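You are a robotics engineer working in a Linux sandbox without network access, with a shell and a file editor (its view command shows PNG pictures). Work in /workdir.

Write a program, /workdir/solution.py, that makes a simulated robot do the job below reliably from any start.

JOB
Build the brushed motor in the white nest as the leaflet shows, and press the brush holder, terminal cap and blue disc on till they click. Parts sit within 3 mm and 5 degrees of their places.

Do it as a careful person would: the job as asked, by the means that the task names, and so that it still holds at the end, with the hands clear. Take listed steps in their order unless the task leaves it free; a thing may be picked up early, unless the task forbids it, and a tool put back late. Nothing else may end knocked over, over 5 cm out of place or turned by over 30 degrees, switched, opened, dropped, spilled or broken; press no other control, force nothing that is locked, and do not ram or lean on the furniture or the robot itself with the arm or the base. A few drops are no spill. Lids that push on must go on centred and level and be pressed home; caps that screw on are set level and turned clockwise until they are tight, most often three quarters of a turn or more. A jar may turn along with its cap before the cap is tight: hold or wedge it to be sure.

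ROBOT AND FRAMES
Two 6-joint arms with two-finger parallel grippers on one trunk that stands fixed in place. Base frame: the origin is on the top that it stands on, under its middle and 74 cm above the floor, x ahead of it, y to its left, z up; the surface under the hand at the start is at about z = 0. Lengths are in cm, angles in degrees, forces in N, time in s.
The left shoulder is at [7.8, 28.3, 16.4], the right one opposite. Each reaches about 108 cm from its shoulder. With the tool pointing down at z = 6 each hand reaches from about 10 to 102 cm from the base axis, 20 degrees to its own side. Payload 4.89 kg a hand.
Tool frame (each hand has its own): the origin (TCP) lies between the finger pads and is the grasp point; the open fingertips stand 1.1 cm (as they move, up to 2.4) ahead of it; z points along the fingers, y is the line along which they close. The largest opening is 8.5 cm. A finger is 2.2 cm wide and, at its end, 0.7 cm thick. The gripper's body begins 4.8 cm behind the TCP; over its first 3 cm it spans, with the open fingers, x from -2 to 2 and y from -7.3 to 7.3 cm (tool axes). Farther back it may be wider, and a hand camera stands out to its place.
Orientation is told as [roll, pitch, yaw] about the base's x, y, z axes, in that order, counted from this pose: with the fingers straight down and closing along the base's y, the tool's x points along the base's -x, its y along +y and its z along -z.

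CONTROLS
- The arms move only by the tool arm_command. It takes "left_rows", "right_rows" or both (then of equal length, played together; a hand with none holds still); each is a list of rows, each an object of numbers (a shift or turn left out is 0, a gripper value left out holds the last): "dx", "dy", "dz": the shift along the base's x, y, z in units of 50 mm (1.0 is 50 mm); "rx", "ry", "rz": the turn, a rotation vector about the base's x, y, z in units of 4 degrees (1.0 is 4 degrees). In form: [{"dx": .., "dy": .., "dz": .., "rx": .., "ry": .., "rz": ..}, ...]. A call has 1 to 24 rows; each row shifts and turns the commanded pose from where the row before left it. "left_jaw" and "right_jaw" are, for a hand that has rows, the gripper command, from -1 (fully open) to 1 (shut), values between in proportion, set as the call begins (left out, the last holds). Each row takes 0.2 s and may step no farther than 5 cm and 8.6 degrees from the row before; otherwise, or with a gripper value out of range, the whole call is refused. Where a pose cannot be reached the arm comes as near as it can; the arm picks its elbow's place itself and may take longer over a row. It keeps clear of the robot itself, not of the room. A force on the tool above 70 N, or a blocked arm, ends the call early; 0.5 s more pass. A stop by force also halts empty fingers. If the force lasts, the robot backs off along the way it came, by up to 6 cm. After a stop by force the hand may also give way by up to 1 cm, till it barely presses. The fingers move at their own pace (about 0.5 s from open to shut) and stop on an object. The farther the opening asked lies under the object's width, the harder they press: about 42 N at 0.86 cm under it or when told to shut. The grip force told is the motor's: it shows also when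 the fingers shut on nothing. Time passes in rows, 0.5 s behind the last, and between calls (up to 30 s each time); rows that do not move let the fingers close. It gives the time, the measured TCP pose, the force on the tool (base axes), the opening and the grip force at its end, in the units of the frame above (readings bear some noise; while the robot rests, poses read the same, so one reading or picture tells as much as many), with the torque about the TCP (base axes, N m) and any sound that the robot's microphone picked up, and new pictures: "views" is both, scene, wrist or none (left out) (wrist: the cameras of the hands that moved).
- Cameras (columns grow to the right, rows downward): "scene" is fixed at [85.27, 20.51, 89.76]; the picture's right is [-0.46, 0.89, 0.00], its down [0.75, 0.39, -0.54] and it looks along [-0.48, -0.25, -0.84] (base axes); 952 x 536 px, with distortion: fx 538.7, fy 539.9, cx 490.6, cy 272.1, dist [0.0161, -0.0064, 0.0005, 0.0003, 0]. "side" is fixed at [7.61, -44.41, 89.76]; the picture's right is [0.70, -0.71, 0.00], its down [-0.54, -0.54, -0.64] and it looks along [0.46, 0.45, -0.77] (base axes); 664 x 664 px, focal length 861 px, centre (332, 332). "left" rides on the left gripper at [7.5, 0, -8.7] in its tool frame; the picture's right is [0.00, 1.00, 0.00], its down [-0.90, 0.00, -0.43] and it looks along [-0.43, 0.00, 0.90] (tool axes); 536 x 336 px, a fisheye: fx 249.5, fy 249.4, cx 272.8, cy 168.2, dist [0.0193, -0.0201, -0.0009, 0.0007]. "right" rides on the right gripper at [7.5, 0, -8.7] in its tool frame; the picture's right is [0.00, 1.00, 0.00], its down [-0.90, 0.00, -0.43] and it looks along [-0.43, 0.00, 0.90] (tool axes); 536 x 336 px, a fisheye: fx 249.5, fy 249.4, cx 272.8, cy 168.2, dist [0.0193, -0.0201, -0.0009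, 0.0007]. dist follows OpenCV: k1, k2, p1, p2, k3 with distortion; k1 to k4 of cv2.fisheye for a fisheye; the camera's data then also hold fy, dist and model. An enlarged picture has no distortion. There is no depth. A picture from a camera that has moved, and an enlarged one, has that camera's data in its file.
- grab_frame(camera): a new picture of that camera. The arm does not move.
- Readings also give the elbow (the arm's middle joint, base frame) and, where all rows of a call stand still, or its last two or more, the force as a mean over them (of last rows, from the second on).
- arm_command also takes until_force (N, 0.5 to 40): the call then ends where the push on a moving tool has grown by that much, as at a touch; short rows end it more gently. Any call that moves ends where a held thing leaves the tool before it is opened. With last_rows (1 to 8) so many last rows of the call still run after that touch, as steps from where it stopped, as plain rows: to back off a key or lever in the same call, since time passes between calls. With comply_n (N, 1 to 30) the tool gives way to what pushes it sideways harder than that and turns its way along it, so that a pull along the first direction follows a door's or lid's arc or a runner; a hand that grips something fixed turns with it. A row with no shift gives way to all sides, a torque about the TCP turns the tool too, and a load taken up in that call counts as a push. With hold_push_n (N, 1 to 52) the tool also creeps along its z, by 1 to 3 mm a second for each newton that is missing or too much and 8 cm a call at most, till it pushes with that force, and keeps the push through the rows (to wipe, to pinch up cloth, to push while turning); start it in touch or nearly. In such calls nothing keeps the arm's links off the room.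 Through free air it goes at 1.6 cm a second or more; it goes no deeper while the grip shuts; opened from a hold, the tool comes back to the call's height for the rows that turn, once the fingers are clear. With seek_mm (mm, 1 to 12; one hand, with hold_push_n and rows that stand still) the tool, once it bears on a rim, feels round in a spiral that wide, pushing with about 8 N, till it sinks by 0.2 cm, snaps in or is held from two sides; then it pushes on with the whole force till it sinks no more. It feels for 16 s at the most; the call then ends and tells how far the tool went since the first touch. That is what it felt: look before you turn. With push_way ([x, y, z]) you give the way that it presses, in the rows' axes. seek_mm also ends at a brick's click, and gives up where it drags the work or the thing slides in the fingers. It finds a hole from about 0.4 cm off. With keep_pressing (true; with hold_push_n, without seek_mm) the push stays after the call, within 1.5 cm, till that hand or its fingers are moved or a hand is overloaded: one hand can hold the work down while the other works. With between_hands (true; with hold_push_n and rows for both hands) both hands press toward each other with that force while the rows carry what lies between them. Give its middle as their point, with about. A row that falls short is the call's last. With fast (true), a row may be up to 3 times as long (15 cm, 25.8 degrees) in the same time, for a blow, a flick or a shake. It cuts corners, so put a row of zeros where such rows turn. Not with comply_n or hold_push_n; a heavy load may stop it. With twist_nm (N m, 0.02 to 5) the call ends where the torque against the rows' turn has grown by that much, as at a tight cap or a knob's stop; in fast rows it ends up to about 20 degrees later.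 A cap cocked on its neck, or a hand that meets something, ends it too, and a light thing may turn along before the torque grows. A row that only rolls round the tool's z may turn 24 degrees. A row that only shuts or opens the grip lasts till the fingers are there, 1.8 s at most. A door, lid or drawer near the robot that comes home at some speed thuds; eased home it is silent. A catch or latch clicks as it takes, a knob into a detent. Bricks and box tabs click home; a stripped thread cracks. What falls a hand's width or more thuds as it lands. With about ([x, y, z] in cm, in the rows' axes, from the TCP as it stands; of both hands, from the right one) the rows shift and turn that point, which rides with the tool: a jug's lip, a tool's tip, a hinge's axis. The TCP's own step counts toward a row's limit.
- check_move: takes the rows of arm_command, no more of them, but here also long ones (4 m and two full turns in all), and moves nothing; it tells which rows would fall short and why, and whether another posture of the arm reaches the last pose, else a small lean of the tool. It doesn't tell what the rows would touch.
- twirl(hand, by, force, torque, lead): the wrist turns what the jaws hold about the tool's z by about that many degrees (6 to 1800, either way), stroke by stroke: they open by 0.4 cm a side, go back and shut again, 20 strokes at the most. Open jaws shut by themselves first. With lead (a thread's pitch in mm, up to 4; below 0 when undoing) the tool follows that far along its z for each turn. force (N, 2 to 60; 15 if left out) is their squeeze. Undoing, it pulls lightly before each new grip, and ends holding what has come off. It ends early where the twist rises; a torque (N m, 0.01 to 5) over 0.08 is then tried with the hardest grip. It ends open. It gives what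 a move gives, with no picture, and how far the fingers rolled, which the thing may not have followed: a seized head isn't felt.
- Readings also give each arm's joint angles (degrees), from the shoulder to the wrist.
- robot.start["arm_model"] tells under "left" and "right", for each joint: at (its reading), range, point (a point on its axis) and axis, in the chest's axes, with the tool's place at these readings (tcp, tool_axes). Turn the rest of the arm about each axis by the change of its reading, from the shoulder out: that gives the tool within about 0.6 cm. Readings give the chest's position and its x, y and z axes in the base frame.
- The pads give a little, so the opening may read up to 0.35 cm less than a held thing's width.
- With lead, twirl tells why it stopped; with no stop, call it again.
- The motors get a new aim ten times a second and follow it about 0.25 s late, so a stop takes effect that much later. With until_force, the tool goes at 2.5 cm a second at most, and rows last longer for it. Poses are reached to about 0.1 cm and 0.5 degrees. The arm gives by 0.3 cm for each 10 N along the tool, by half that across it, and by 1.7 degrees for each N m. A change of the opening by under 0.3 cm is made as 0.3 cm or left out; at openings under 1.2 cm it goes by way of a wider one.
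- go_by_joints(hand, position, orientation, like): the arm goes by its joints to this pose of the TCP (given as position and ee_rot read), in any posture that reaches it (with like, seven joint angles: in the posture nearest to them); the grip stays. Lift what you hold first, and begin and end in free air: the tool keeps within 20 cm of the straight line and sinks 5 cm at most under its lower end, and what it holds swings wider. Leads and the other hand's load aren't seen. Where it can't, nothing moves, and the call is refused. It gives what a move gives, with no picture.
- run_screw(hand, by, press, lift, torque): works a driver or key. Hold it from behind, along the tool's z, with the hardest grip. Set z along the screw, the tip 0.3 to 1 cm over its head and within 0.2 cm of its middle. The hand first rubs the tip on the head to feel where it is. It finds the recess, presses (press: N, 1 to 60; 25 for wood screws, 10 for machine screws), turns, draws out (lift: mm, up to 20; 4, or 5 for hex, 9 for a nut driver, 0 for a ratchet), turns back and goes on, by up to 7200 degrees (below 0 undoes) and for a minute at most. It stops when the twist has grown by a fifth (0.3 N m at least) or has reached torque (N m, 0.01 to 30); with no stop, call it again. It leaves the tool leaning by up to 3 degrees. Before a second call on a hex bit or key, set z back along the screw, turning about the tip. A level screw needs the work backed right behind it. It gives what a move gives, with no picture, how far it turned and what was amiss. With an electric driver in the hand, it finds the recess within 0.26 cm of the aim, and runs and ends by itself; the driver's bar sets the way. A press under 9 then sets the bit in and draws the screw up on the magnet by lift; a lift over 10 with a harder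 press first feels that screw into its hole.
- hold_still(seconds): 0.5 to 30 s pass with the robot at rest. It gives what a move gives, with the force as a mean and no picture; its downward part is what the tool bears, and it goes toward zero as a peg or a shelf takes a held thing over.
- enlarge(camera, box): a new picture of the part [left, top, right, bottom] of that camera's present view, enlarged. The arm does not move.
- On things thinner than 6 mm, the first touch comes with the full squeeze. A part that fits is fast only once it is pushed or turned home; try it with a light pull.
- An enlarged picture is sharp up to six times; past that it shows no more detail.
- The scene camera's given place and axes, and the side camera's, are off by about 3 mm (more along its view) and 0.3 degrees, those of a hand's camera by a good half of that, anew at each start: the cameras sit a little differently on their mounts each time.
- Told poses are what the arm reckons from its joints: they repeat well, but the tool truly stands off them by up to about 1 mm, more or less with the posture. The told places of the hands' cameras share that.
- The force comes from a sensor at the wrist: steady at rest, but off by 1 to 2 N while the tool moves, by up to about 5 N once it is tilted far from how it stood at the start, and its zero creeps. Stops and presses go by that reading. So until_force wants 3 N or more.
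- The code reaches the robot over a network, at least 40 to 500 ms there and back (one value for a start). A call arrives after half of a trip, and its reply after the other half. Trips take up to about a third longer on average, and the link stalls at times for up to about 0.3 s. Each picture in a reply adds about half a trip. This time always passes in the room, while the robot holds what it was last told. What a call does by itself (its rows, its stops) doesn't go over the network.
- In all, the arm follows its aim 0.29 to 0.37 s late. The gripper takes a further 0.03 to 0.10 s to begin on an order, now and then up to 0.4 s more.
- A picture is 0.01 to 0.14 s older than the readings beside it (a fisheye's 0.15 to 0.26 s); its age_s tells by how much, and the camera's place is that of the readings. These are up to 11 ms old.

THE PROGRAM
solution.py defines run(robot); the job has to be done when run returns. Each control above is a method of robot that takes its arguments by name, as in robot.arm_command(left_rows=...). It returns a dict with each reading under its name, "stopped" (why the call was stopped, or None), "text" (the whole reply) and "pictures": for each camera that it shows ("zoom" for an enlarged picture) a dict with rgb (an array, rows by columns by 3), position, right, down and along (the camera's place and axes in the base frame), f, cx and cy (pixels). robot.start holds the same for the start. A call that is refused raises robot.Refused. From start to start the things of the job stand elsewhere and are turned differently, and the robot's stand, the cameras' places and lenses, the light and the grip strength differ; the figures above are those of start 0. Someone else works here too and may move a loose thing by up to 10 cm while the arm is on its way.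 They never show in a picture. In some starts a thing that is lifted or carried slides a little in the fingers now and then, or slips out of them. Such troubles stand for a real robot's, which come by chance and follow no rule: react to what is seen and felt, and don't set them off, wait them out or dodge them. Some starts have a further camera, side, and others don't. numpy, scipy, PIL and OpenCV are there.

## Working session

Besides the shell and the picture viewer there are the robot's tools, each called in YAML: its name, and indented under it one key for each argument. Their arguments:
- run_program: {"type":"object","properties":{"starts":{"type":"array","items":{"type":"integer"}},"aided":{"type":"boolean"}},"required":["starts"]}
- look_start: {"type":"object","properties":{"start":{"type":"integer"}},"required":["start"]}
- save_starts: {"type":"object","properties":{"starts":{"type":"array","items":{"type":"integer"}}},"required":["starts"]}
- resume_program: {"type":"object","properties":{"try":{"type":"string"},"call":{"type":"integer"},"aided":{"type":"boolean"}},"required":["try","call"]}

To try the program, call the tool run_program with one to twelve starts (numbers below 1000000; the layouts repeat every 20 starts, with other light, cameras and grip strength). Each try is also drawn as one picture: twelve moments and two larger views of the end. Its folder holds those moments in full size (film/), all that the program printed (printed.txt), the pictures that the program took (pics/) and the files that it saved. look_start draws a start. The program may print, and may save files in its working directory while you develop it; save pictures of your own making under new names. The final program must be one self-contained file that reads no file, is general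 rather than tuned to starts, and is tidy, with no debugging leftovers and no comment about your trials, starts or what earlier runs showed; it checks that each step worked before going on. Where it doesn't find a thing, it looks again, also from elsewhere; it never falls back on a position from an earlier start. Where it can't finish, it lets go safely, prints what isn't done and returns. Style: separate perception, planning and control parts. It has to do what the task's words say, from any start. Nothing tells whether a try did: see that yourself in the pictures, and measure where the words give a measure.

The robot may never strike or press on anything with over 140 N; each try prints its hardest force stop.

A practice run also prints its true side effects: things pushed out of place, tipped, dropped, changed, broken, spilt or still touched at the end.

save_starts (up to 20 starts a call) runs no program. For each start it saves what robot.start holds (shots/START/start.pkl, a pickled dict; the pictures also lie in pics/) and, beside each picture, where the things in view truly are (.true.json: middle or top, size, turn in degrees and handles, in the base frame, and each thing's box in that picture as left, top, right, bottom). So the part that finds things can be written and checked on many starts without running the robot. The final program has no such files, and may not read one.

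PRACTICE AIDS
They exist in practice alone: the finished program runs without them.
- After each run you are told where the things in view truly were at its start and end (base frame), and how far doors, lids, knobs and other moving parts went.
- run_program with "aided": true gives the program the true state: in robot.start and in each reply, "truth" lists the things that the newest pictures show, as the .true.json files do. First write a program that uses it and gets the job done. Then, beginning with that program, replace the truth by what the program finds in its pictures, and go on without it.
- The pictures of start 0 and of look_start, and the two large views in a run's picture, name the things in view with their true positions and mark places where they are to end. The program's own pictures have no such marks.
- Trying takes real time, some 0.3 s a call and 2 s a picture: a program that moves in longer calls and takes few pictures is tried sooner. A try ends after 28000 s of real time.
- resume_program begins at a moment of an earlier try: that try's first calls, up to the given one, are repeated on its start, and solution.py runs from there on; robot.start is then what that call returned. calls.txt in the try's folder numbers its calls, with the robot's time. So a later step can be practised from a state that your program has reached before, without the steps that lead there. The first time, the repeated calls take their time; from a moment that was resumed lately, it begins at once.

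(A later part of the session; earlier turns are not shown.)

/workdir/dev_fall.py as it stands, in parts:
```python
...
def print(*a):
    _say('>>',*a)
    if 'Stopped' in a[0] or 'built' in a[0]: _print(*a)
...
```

View /workdir/runs/031_start11/film.png

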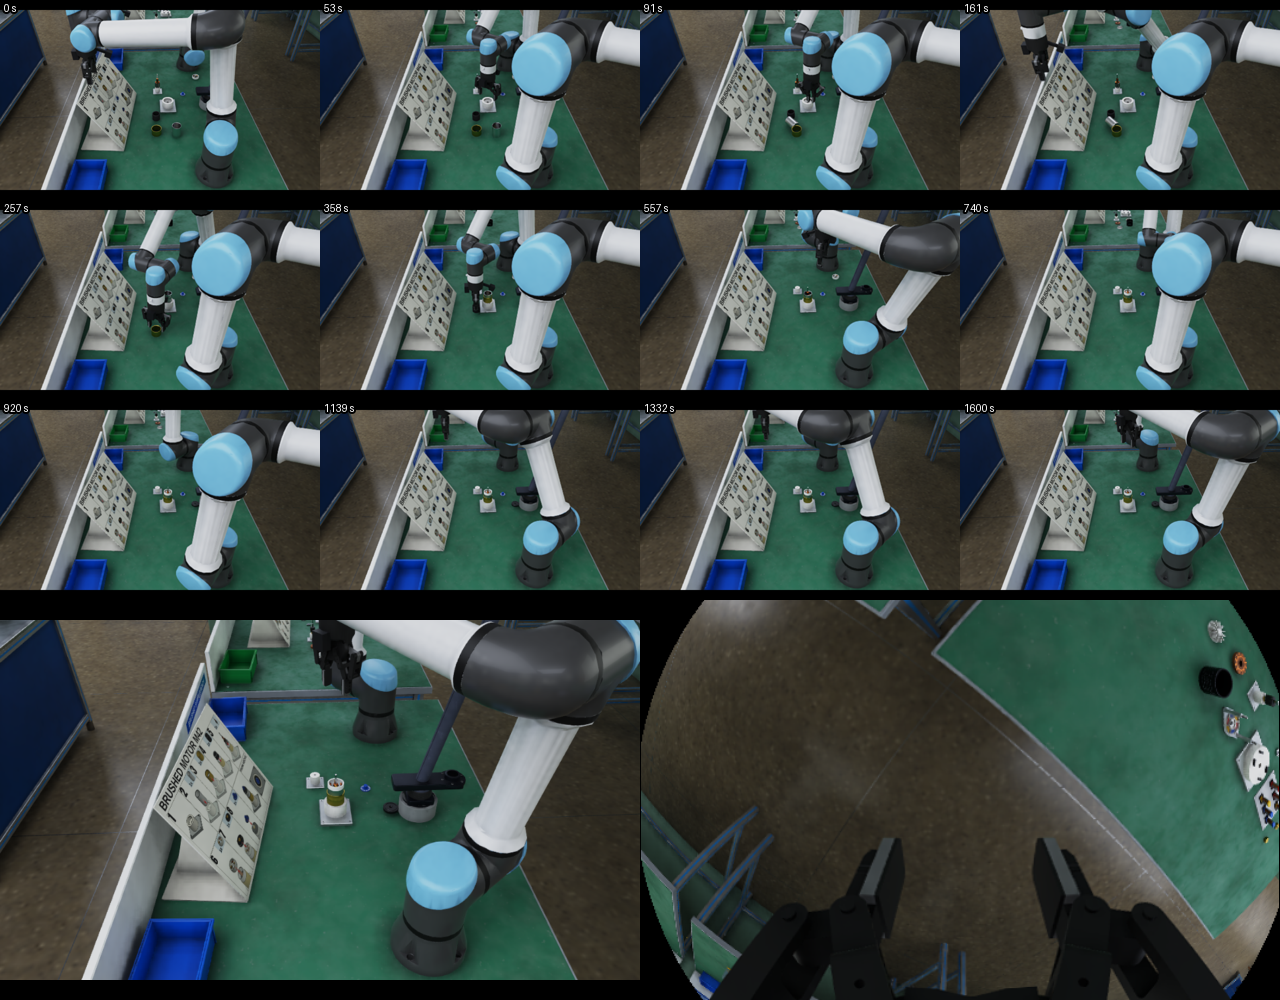

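View /workdir/runs/031_start10/film.png

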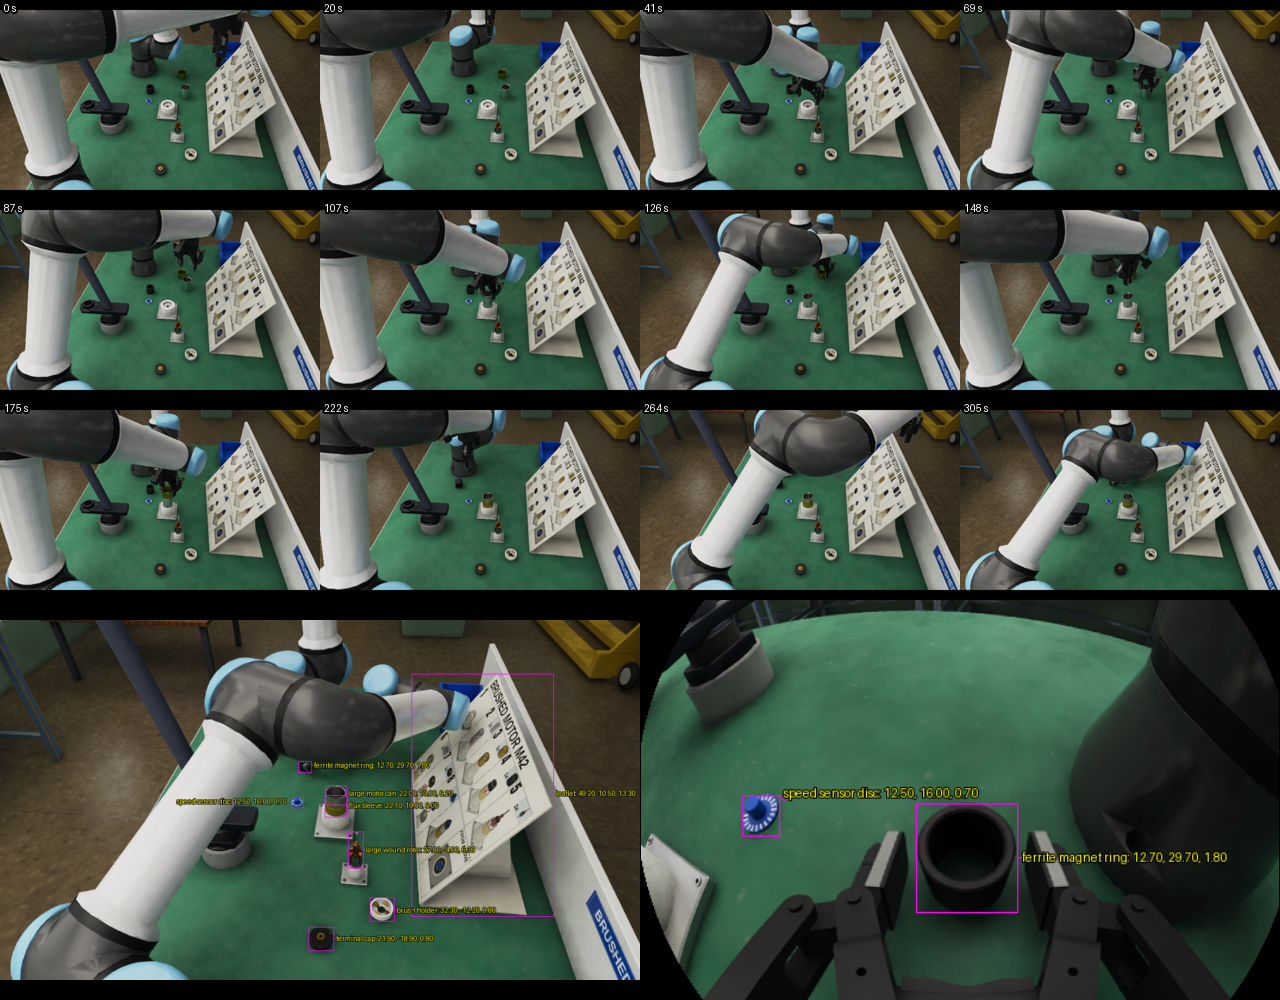

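```bash
cd /workdir; cat src/p1_model.py | sed -n 1,312p
```

```text
"""Builds the brushed motor M42 in its nest, in the order of the leaflet.

Lengths are in cm, angles in degrees and forces in N; places are in the base frame.
The file has five parts: model, perception, planning, control and the job itself.
"""
import math
from dataclasses import dataclass, field
from functools import cached_property
from itertools import product

import cv2
import numpy as np
from scipy import ndimage
from scipy.optimize import least_squares
from scipy.spatial.transform import Rotation

# ======================================================================================
# Model: frames, the robot's measures and the parts' measures
# ======================================================================================

UP = np.array([0.0, 0.0, 1.0])
FINGERS_DOWN = np.diag([-1.0, 1.0, -1.0])
SIDES = {"left": 1, "right": -1}
FULL_OPENING = 8.5
SHOULDER_HEIGHT, UPPER_ARM, FOREARM, WRIST_LINK = 16.4, 42.5, 39.2, 10.0
LINK_RADIUS = 6
WRIST_BACK = 24.2  # how far the wrist lies behind the TCP
WRIST_OFFSET = 13.3  # how far the wrist stands beside the plane in which an arm folds


def turn(vector):
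    """The rotation matrix of a rotation vector in degrees."""
    return Rotation.from_rotvec(np.radians(vector)).as_matrix()


def turn_between(start, end):
    """The rotation vector that takes one set of axes to another."""
    return np.degrees(Rotation.from_matrix(end @ start.T).as_rotvec())


def unit(vector):
    return vector / np.linalg.norm(vector, axis=-1, keepdims=True)


def apart(a, b):
    """The level distance between two poses."""
    return np.linalg.norm((a.p - b.p)[:2])


def wrap(angle, period=360.0):
    return (angle + period / 2) % period - period / 2


def heading(angle):
    return np.array([math.cos(math.radians(angle)), math.sin(math.radians(angle)), 0.0])


def circle(step, first=0.0):
    """Level directions all round, step degrees apart."""
    return np.array([heading(first + angle) for angle in np.arange(0, 360, step)])


def bearing(vector):
    return math.degrees(math.atan2(vector[1], vector[0]))


def tool_axes(yaw, pitch=0.0):
    """The tool pointing down, leaning by pitch about its closing line and turned by yaw."""
    return turn([0, 0, yaw]) @ turn([0, pitch, 0]) @ FINGERS_DOWN


def pitch_for(direction):
    """The pitch at which a direction in the tool's frame points most nearly up: -150 to 210."""
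    return wrap(math.degrees(math.atan2(direction[0], -direction[2])) - 30) + 30


def tip_reach(opening):
    """How far the fingertips stand ahead of the TCP; they swing on 5.7 cm links."""
    return math.sqrt(5.715 ** 2 - (opening / 2 - 0.5) ** 2) - 3.26


@dataclass
class Pose:
    """A place and three axes (the matrix's columns)."""
    p: np.ndarray
    R: np.ndarray = field(default_factory=lambda: np.eye(3))

    def __post_init__(self):
        self.p = np.array(self.p, float)

    def __matmul__(self, other):
        return Pose(self.p + self.R @ other.p, self.R @ other.R)

    def inverse(self):
        return Pose(-self.R.T @ self.p, self.R.T)

    def to_outer(self, points):
        return np.asarray(points) @ self.R.T + self.p

    def to_inner(self, points):
        return (np.asarray(points) - self.p) @ self.R

    def shifted(self, shift):
        return Pose(self.p + shift, self.R)

    def at_height(self, z):
        return Pose([self.p[0], self.p[1], z], self.R)

    def toward(self, other, share):
        return Pose(self.p + share * (other.p - self.p),
                    turn(share * turn_between(self.R, other.R)) @ self.R)

    def turned(self, vector, about=None):
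        about = self.p if about is None else about
        return Pose(about + turn(vector) @ (self.p - about), turn(vector) @ self.R)

    @property
    def yaw(self):
        """The turn about the vertical, read from the y axis."""
        return bearing(self.R[:, 1]) - 90

    @property
    def tilt(self):
        """The angle between the z axis and the vertical."""
        return math.degrees(math.acos(np.clip(self.R[2, 2], -1, 1)))

    @property
    def upright(self):
        return self.tilt < 5


def finger_boxes(opening):
    """Boxes around both fingers in the tool's frame, as pairs of opposite corners."""
    gap, tip = opening / 2, tip_reach(opening)
    boxes = np.array([[[-1.1, gap, tip - 3.8], [1.1, gap + 0.75, tip]],
                      [[-1.1, gap + 0.7, tip - 3.8], [1.1, gap + 1.5, tip - 1.0]],
                      [[-1.5, gap + 0.7, tip - 3.8], [1.5, gap + 2.4, tip - 2.6]],
                      [[-2.0, gap + 0.1, -7.8], [2.0, gap + 3.1, tip - 3.8]]])
    return np.concatenate([boxes, np.sort(boxes * [1, -1, 1], axis=1)])


HAND_BOXES = np.array([[[-1.5, -5.6, -4.8], [1.5, 5.6, -3.6]],  # the fingers' outer links
                       [[-2.0, -7.0, -9.4], [2.0, 7.0, -4.8]],  # their knuckles
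                       [[-4.0, -5.0, -22.0], [4.0, 5.0, -7.8]],  # the gripper's body
                       [[4.0, -2.5, -13.0], [10.0, 2.5, -7.2]],  # the camera
                       [[-6.0, -7.0, -30.0], [6.0, 7.0, -22.0]]])  # the wrist


@dataclass(frozen=True, eq=False)
class Part:
    """A round thing; heights count from its foot."""
    name: str
    tubes: tuple  # its solid: inner radius, outer radius, bottom, top
    rings: tuple = ()  # its sharp edges: radius, height
    plate: tuple = None  # half length, half width and height of a plate under it
    colours: tuple = ()  # seen from above: colour, inner radius, outer radius, height, least share
    marks: tuple = None  # what tells its turn: colour, two radii, height, first angle, number
    rest: float = 0.0  # height of its foot where it waits on the bench
    seat: float = 0.0  # height of its foot in the finished motor
    entry: float = 0.0  # height of its foot when it meets the motor
    caught: float = 0.0  # once it is less than this over its seat, it has found its way in
    clicks: bool = False
    grip: tuple = None  # its width where it is taken, and the height at which the fingertips end
    press: tuple = None  # the opening and the height at which the fingertips bear on its top
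    falls: tuple = ()  # the tilts at which it comes to rest after a fall
    fallen_colours: tuple = ()  # as colours, about its middle
    face: tuple = None  # a ring of colour that tells its top from its foot
    fallen_grips: tuple = ()  # where it can be taken then, the best first: width, height

    @property
    def height(self):
        return max(tube[3] for tube in self.tubes)

    @property
    def radius(self):
        return max(tube[1] for tube in self.tubes)

    @cached_property
    def hull(self):
        """Points on the outer rims of its solid."""
        return np.vstack([outer * circle(30) + height * UP
                          for _, outer, bottom, top in self.tubes for height in (bottom, top)])

    @cached_property
    def edges(self):
        """Points along the sharp edges, and the edges' directions there."""
        points, directions = [], []
        for radius, height in self.rings:
            angles = np.linspace(0, 2 * np.pi, 30 + int(25 * radius), endpoint=False)
            outward = np.stack([np.cos(angles), np.sin(angles), 0 * angles], axis=1)
            points.append(radius * outward + height * UP)
            directions.append(np.cross(UP, outward))
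        for chamfer in ([0.14, 0.14, 0], [0, 0, 0.14]) if self.plate else ():
            for outward in map(heading, (0, 90, 180, 270)):
                along = np.cross(UP, outward)
                side = outward + np.linspace(-0.9, 0.9, 20)[:, None] * along + UP
                points.append(side * np.subtract(self.plate, chamfer))
                directions.append(np.tile(along, (20, 1)))
        return np.concatenate(points), np.concatenate(directions)

    def flanks(self, eye):
        """Points along the lines where its round sides end for the eye, and their directions."""
        points = []
        for _, outer, bottom, top in self.tubes:
            spread = math.degrees(math.acos(min(outer / np.hypot(*eye[:2]), 1)))
            points += [outer * heading(bearing(eye) + side * spread) + height * UP
                       for side in (-1, 1) for height in np.arange(bottom + 0.1, top, 0.14)]
        return np.reshape(points, (-1, 3)), np.tile(UP, (len(points), 1))

    def distance(self, points):
        """How far points are from the part, its hollows filled; below zero inside."""
        radius, height = np.hypot(points[..., 0], points[..., 1]), points[..., 2]
        gaps = [np.max([radius - outer, height - top, bottom - 0.5 - height], axis=0)
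                for _, outer, bottom, top in self.tubes]
        if self.plate:
            gaps.append((abs(points) - self.plate).max(axis=-1))
        return np.min(gaps, axis=0)

    def contains(self, points):
        radius, height = np.hypot(points[..., 0], points[..., 1]), points[..., 2]
        return np.any([(radius >= inner) & (radius < outer) & (height > bottom) & (height < top)
                       for inner, outer, bottom, top in self.tubes], axis=0)

    def misturn(self, pose, seat):
        """By how much it has to be turned to lie as in its seat."""
        return wrap(seat.yaw - pose.yaw, 360 / self.marks[-1]) if self.marks else 0.0

    def width(self, pose, tool):
        """How wide it is where the tool's fingers take it."""
        if abs(pose.R[:, 2] @ tool.R[:, 1]) > 0.8:
            return self.height
        grips = [self.grip] if pose.upright else self.fallen_grips
        return min(grips, key=lambda grip: abs(grip[1] - pose.to_inner(tool.p)[2]))[0]

    def middle(self, pose):
        """The point about which it is searched for and taken when it has fallen."""
        return pose.to_outer(self.fallen_grips[0][1] * UP)

    def tipped(self, place, yaw, tilt):
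        """Its pose on the bench, tipped by tilt toward yaw, with its middle over the place."""
        pose = Pose(place, turn(yaw * UP) @ turn([0, tilt, 0]))
        pose = pose.shifted(place - self.middle(pose))
        return pose.shifted(-pose.to_outer(self.hull)[:, 2].min() * UP)


NEST = Part(
    "nest", tubes=((0, 3.0, 0, 3.2), (2.15, 3.0, 3.2, 4.32)),
    rings=((3.0, 4.4), (2.21, 4.4), (2.13, 4.32), (0.6, 3.2)), plate=(5.2, 4.2, 1.0),
    colours=(("white", 2.3, 2.9, 4.4, 0.95), ("grey", 3.1, 3.9, 1.0, 0.85),
             ("dark", 0, 0.45, 3.2, 0.5), ("green", 6.7, 7.5, 1.0, 0.4)))
MAST = Part("mast", tubes=((0, 5.0, 0, 5.0), (0, 1.5, 0, 30.0)), plate=(6.2, 2.6, 11.0))
STAND = Part("rotor stand", tubes=((0, 1.4, 0, 3.1), (0, 3.5, 0, 0.5)))
CAN = Part(
    "can", tubes=((1.95, 2.1, 0, 6.0), (0, 2.1, 0, 0.3)),
    rings=((2.1, 6.0), (2.0, 6.0), (1.955, 5.94), (2.1, 0.1), (1.97, 0)),
    colours=(("metal", 0, 1.8, 6.0, 0.9), ("grey", 1.9, 2.1, 6.0, 0.6),
             ("green", 2.3, 2.6, 6.0, 0.8)),
    seat=3.2, entry=4.4, caught=0.7, grip=(4.2, 3.6), press=(3.2, 6.0),
    falls=(15, 90, 180), fallen_grips=((4.2, 3.0),),
    fallen_colours=(("grey", 0, 2.0, 2.5, 0.9), ("green", 3.8, 4.6, 2.5, 0.5)))
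SHAFT_HOLE = Part("hole in the can's foot", tubes=((0.3, 2.1, -0.1, 0),), rings=((0.3, 0),))
SLEEVE = Part(
    "flux sleeve", tubes=((2.13, 2.35, 0, 3.2),),
    rings=((2.35, 3.2), (2.19, 3.2), (2.13, 3.1), (2.35, 0)),
    colours=(("yellow", 2.15, 2.35, 3.2, 0.6), ("dark", 0, 1.9, 3.2, 0.5)),
    seat=4.4, entry=9.2, caught=4.0, grip=(4.7, 0.7), press=(4.45, 3.2),
    falls=(15, 90), fallen_grips=((4.7, 1.6),),
    fallen_colours=(("yellow", 0, 2.4, 2.5, 0.3), ("green", 3.2, 4.0, 2.5, 0.5)))
MAGNET = Part(
    "magnet ring", tubes=((1.47, 1.91, 0, 3.5), (1.57, 1.81, 3.5, 3.6)),
    rings=((1.91, 3.5), (1.81, 3.6), (1.57, 3.6), (1.47, 3.5), (1.91, 0.1), (1.47, 0.1)),
    colours=(("black", 1.5, 1.85, 3.6, 0.8), ("dark", 0, 1.3, 3.6, 0.9),
             ("green", 2.1, 2.5, 3.6, 0.4)),
    seat=4.2, entry=9.2, caught=4.2, grip=(3.82, 2.5), press=(1.5, 3.6),
    falls=(15, 90), fallen_grips=((3.82, 1.8),),
    fallen_colours=(("black", 0, 1.9, 2.0, 0.9), ("green", 2.9, 3.6, 2.0, 0.5)))
ROTOR = Part(
    "rotor", tubes=((0, 0.25, 0, 11.4), (0, 1.4, 3.25, 5.9), (0, 0.58, 5.9, 8.4)),
    rings=((0.59, 8.38), (0.5, 8.52), (0.18, 11.42), (0.25, 11.33), (1.4, 5.9), (1.4, 3.23)),
    colours=(("copper", 0.5, 1.1, 6.2, 0.45), ("copper", 0.3, 0.55, 8.5, 0.6),
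             ("grey", 1.6, 2.3, -0.1, 0.55)),
    rest=0.6, seat=1.5, entry=9.2, caught=1.6, grip=(1.2, 7.9), press=(0, 11.4),
    falls=(90,), fallen_grips=((1.2, 7.9), (2.8, 4.6)),
    fallen_colours=(("copper", 0, 0.8, 1.5, 0.7),))
BRUSH_HOLDER = Part(
    "brush holder", tubes=((1.8, 2.1, 0.4, 1.5), (0.73, 1.93, 0, 0.65)),
    rings=((2.1, 1.5), (1.8, 1.43), (0.72, 0.65), (2.1, 0.4)),
    colours=(("white", 1.8, 2.05, 1.5, 0.9), ("yellow", 0.7, 1.6, 1.3, 0.08),
             ("green", 2.4, 2.8, 1.5, 0.5)),
    marks=("orange", 1.0, 1.6, 1.0, 90, 2),
    seat=8.8, entry=12.9, caught=0.28, clicks=True, grip=(4.2, 0.55), press=(3.0, 1.5),
    falls=(18, 90, 162, 180), fallen_grips=((4.2, 0.9),), face=("brass", 0.7, 1.6, 1.3, 0.03),
    fallen_colours=(("white", 0, 2.0, 1.5, 0.6), ("green", 2.5, 3.2, 1.5, 0.6)))
CAP = Part(
    "terminal cap", tubes=((0.265, 2.1, 0.2, 0.97), (0.265, 0.7, 0, 1.3), (0.265, 1.78, 0, 0.2)),
    rings=((2.1, 0.95), (0.7, 1.3), (0.265, 1.3), (2.1, 0.2)),
    colours=(("black", 0.9, 1.9, 1.0, 0.85), ("yellow", 0.3, 0.65, 1.3, 0.7),
             ("green", 2.4, 2.8, 1.0, 0.5)),
    marks=("yellow", 1.3, 2.1, 1.4, 0, 2),
    seat=10.1, entry=12.9, caught=0.28, clicks=True, grip=(4.2, 0.38), press=(1.8, 0.97),
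    falls=(18, 90, 164, 180), fallen_grips=((4.2, 0.6),), face=("brass", 0.3, 0.65, 1.3, 0.3),
    fallen_colours=(("black", 0, 2.0, 1.2, 0.5), ("green", 2.5, 3.2, 1.2, 0.6)))
DISC = Part(
    "blue disc", tubes=((0, 1.45, 0, 0.21), (0, 0.6, 0, 1.25)),
    rings=((1.45, 0.21), (1.45, 0), (0.96, 0.21), (0.6, 1.24), (0.54, 1.3), (0.6, 0.21)),
    colours=(("blue", 0, 0.9, 0.5, 0.9), ("white", 1.0, 1.35, 0.22, 0.15),
             ("green", 1.8, 2.2, 0.22, 0.5)),
    marks=("white", 1.05, 1.3, 0.22, 0, 20),
    seat=11.9, entry=12.9, caught=0.6, clicks=True, grip=(1.2, 0.4), press=(0, 1.3),
    falls=(25, 128, 180), fallen_grips=((2.9, 0.1),),
    fallen_colours=(("blue", 0, 1.4, 1.2, 0.7), ("green", 1.9, 2.5, 1.2, 0.5)))
LEAFLET_ORDER = (CAN, SLEEVE, MAGNET, ROTOR, BRUSH_HOLDER, CAP, DISC)
```

```bash
cd /workdir; cat > solution.py <<'E'
def run(robot):
    print(robot.start["text"][:600])
    rows=[{"dz":0.6}]*5
    print(robot.check_move(right_rows=rows)["text"])
    print(robot.check_move(right_rows=[{"dz":3.0}])["text"])
    r=robot.arm_command(right_rows=rows+[{}])
    print(r["text"][:900])
E
```

```text
(no output)
```

resume_program:
  try: "031_start10"
  call: 242
  aided: true

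```text
start 10: the program ran to its end; ended at 303 s after 3 calls; force stops 0; side effects: none; picture: runs/032_start10/film.png
truly, at the start (base frame, cm): large motor can middle [29.4, 21.0, 3.0], turned 166.0 degrees; flux sleeve middle [27.4, 37.0, 1.6], turned -94.0 degrees; ferrite magnet ring middle [12.4, 22.8, 1.8], turned -124.0 degrees; large wound rotor middle [27.0, -4.0, 6.3], turned -90.0 degrees; brush holder middle [32.3, -12.2, 0.8], turned 142.0 degrees; terminal cap middle [21.9, -18.9, 0.8], turned 23.0 degrees; speed sensor disc middle [12.5, 16.0, 0.7], turned -101.0 degrees; leaflet middle [49.2, 10.5, 13.3], turned -91.0 degrees
truly, at the end (base frame, cm): large motor can middle [22.0, 10.0, 6.2], turned 163.0 degrees; flux sleeve middle [22.1, 10.0, 6.0], turned 7.0 degrees; ferrite magnet ring middle [12.7, 29.7, 1.8], turned 2.0 degrees; large wound rotor middle [27.0, -4.0, 6.3], turned -90.0 degrees; brush holder middle [32.3, -12.2, 0.8], turned 142.0 degrees; terminal cap middle [21.9, -18.9, 0.8], turned 23.0 degrees; speed sensor disc middle [12.5, 16.0, 0.7], turned -101.0 degrees; leaflet middle [49.2, 10.5, 13.3], turned -91.0 degrees
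time: 301.6
left_position: [-25.31, 85.65, 37.98]
left_ee_rot: [0.0, -0.1, 140.2]
left_contact_force: [0.1, 0.7, 0.2]
left_mean force: [0.06, 0.65, 0.21]
left_wrist_torque: [-0.07, 0.02, 0.02]
left_opening: 8.51
left_grip_force: 0.0
left_joint angles: [-140.1, 3.9, 0.0, 81.2, 85.2, 90.0, 0.1]
left_elbow: [4.2, 44.39, 58.8]
right_position: [14.0, 30.02, 2.43]
right_ee_rot: [-0.7, 60.0, 12.6]
right_contact_force: [-0.9, -0.4, 1.6]
right_mean force: [-0.79, -0.38, 1.66]
right_wrist_torque: [0.13, -0.24, -0.04]
right_opening: 5.28
right_grip_force: 0.1
right_joint angles: [60.3, 62.6, 0.0, 48.0, 6
right hand would fall short: row 1, 2, 3, 4, 5 (row 1: the arm would meet the robot's body; short by 2.5 cm and 0.0 degrees; another posture of the arm reaches the last pose)
right hand would fall short: row 1 (row 1: the arm would meet the robot's body; short by 14.5 cm and 0.0 degrees; another posture of the arm reaches the last pose)
time: 302.7
left_position: [-25.31, 85.65, 37.98]
left_ee_rot: [0.0, -0.1, 140.2]
left_contact_force: [0.0, 0.6, 0.1]
left_wrist_torque: [-0.04, 0.0, 0.02]
left_opening: 8.51
left_grip_force: 0.1
left_joint angles: [-140.1, 3.9, 0.0, 81.2, 85.2, 90.0, 0.1]
left_elbow: [4.2, 44.39, 58.8]
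right_position: [14.0, 30.04, 2.98]
right_ee_rot: [-0.7, 60.0, 12.6]
right_contact_force: [-0.8, 0.1, 1.3]
right_wrist_torque: [0.09, -0.23, -0.02]
right_opening: 5.28
right_grip_force: 0.1
right_joint angles: [60.3, 62.2, 0.0, 47.8, 60.3, 50.8, 28.5]
right_elbow: [24.01, -9.0, 36.19]
right hand out of reach, approached as far as the arm can: row 1 (row 1: the arm would meet the robot's body; short by 2.5 cm and 0.0 degrees)
right joints allow a turn about the tool's z of: [140.0, 0.0]
chest position: [0.0, -0.0, 16.41]
chest axes: [[1.0, 0.0, 0.0], [0.0, 1.0, 0.0], [0.0, 0.0, 1.0]]
```

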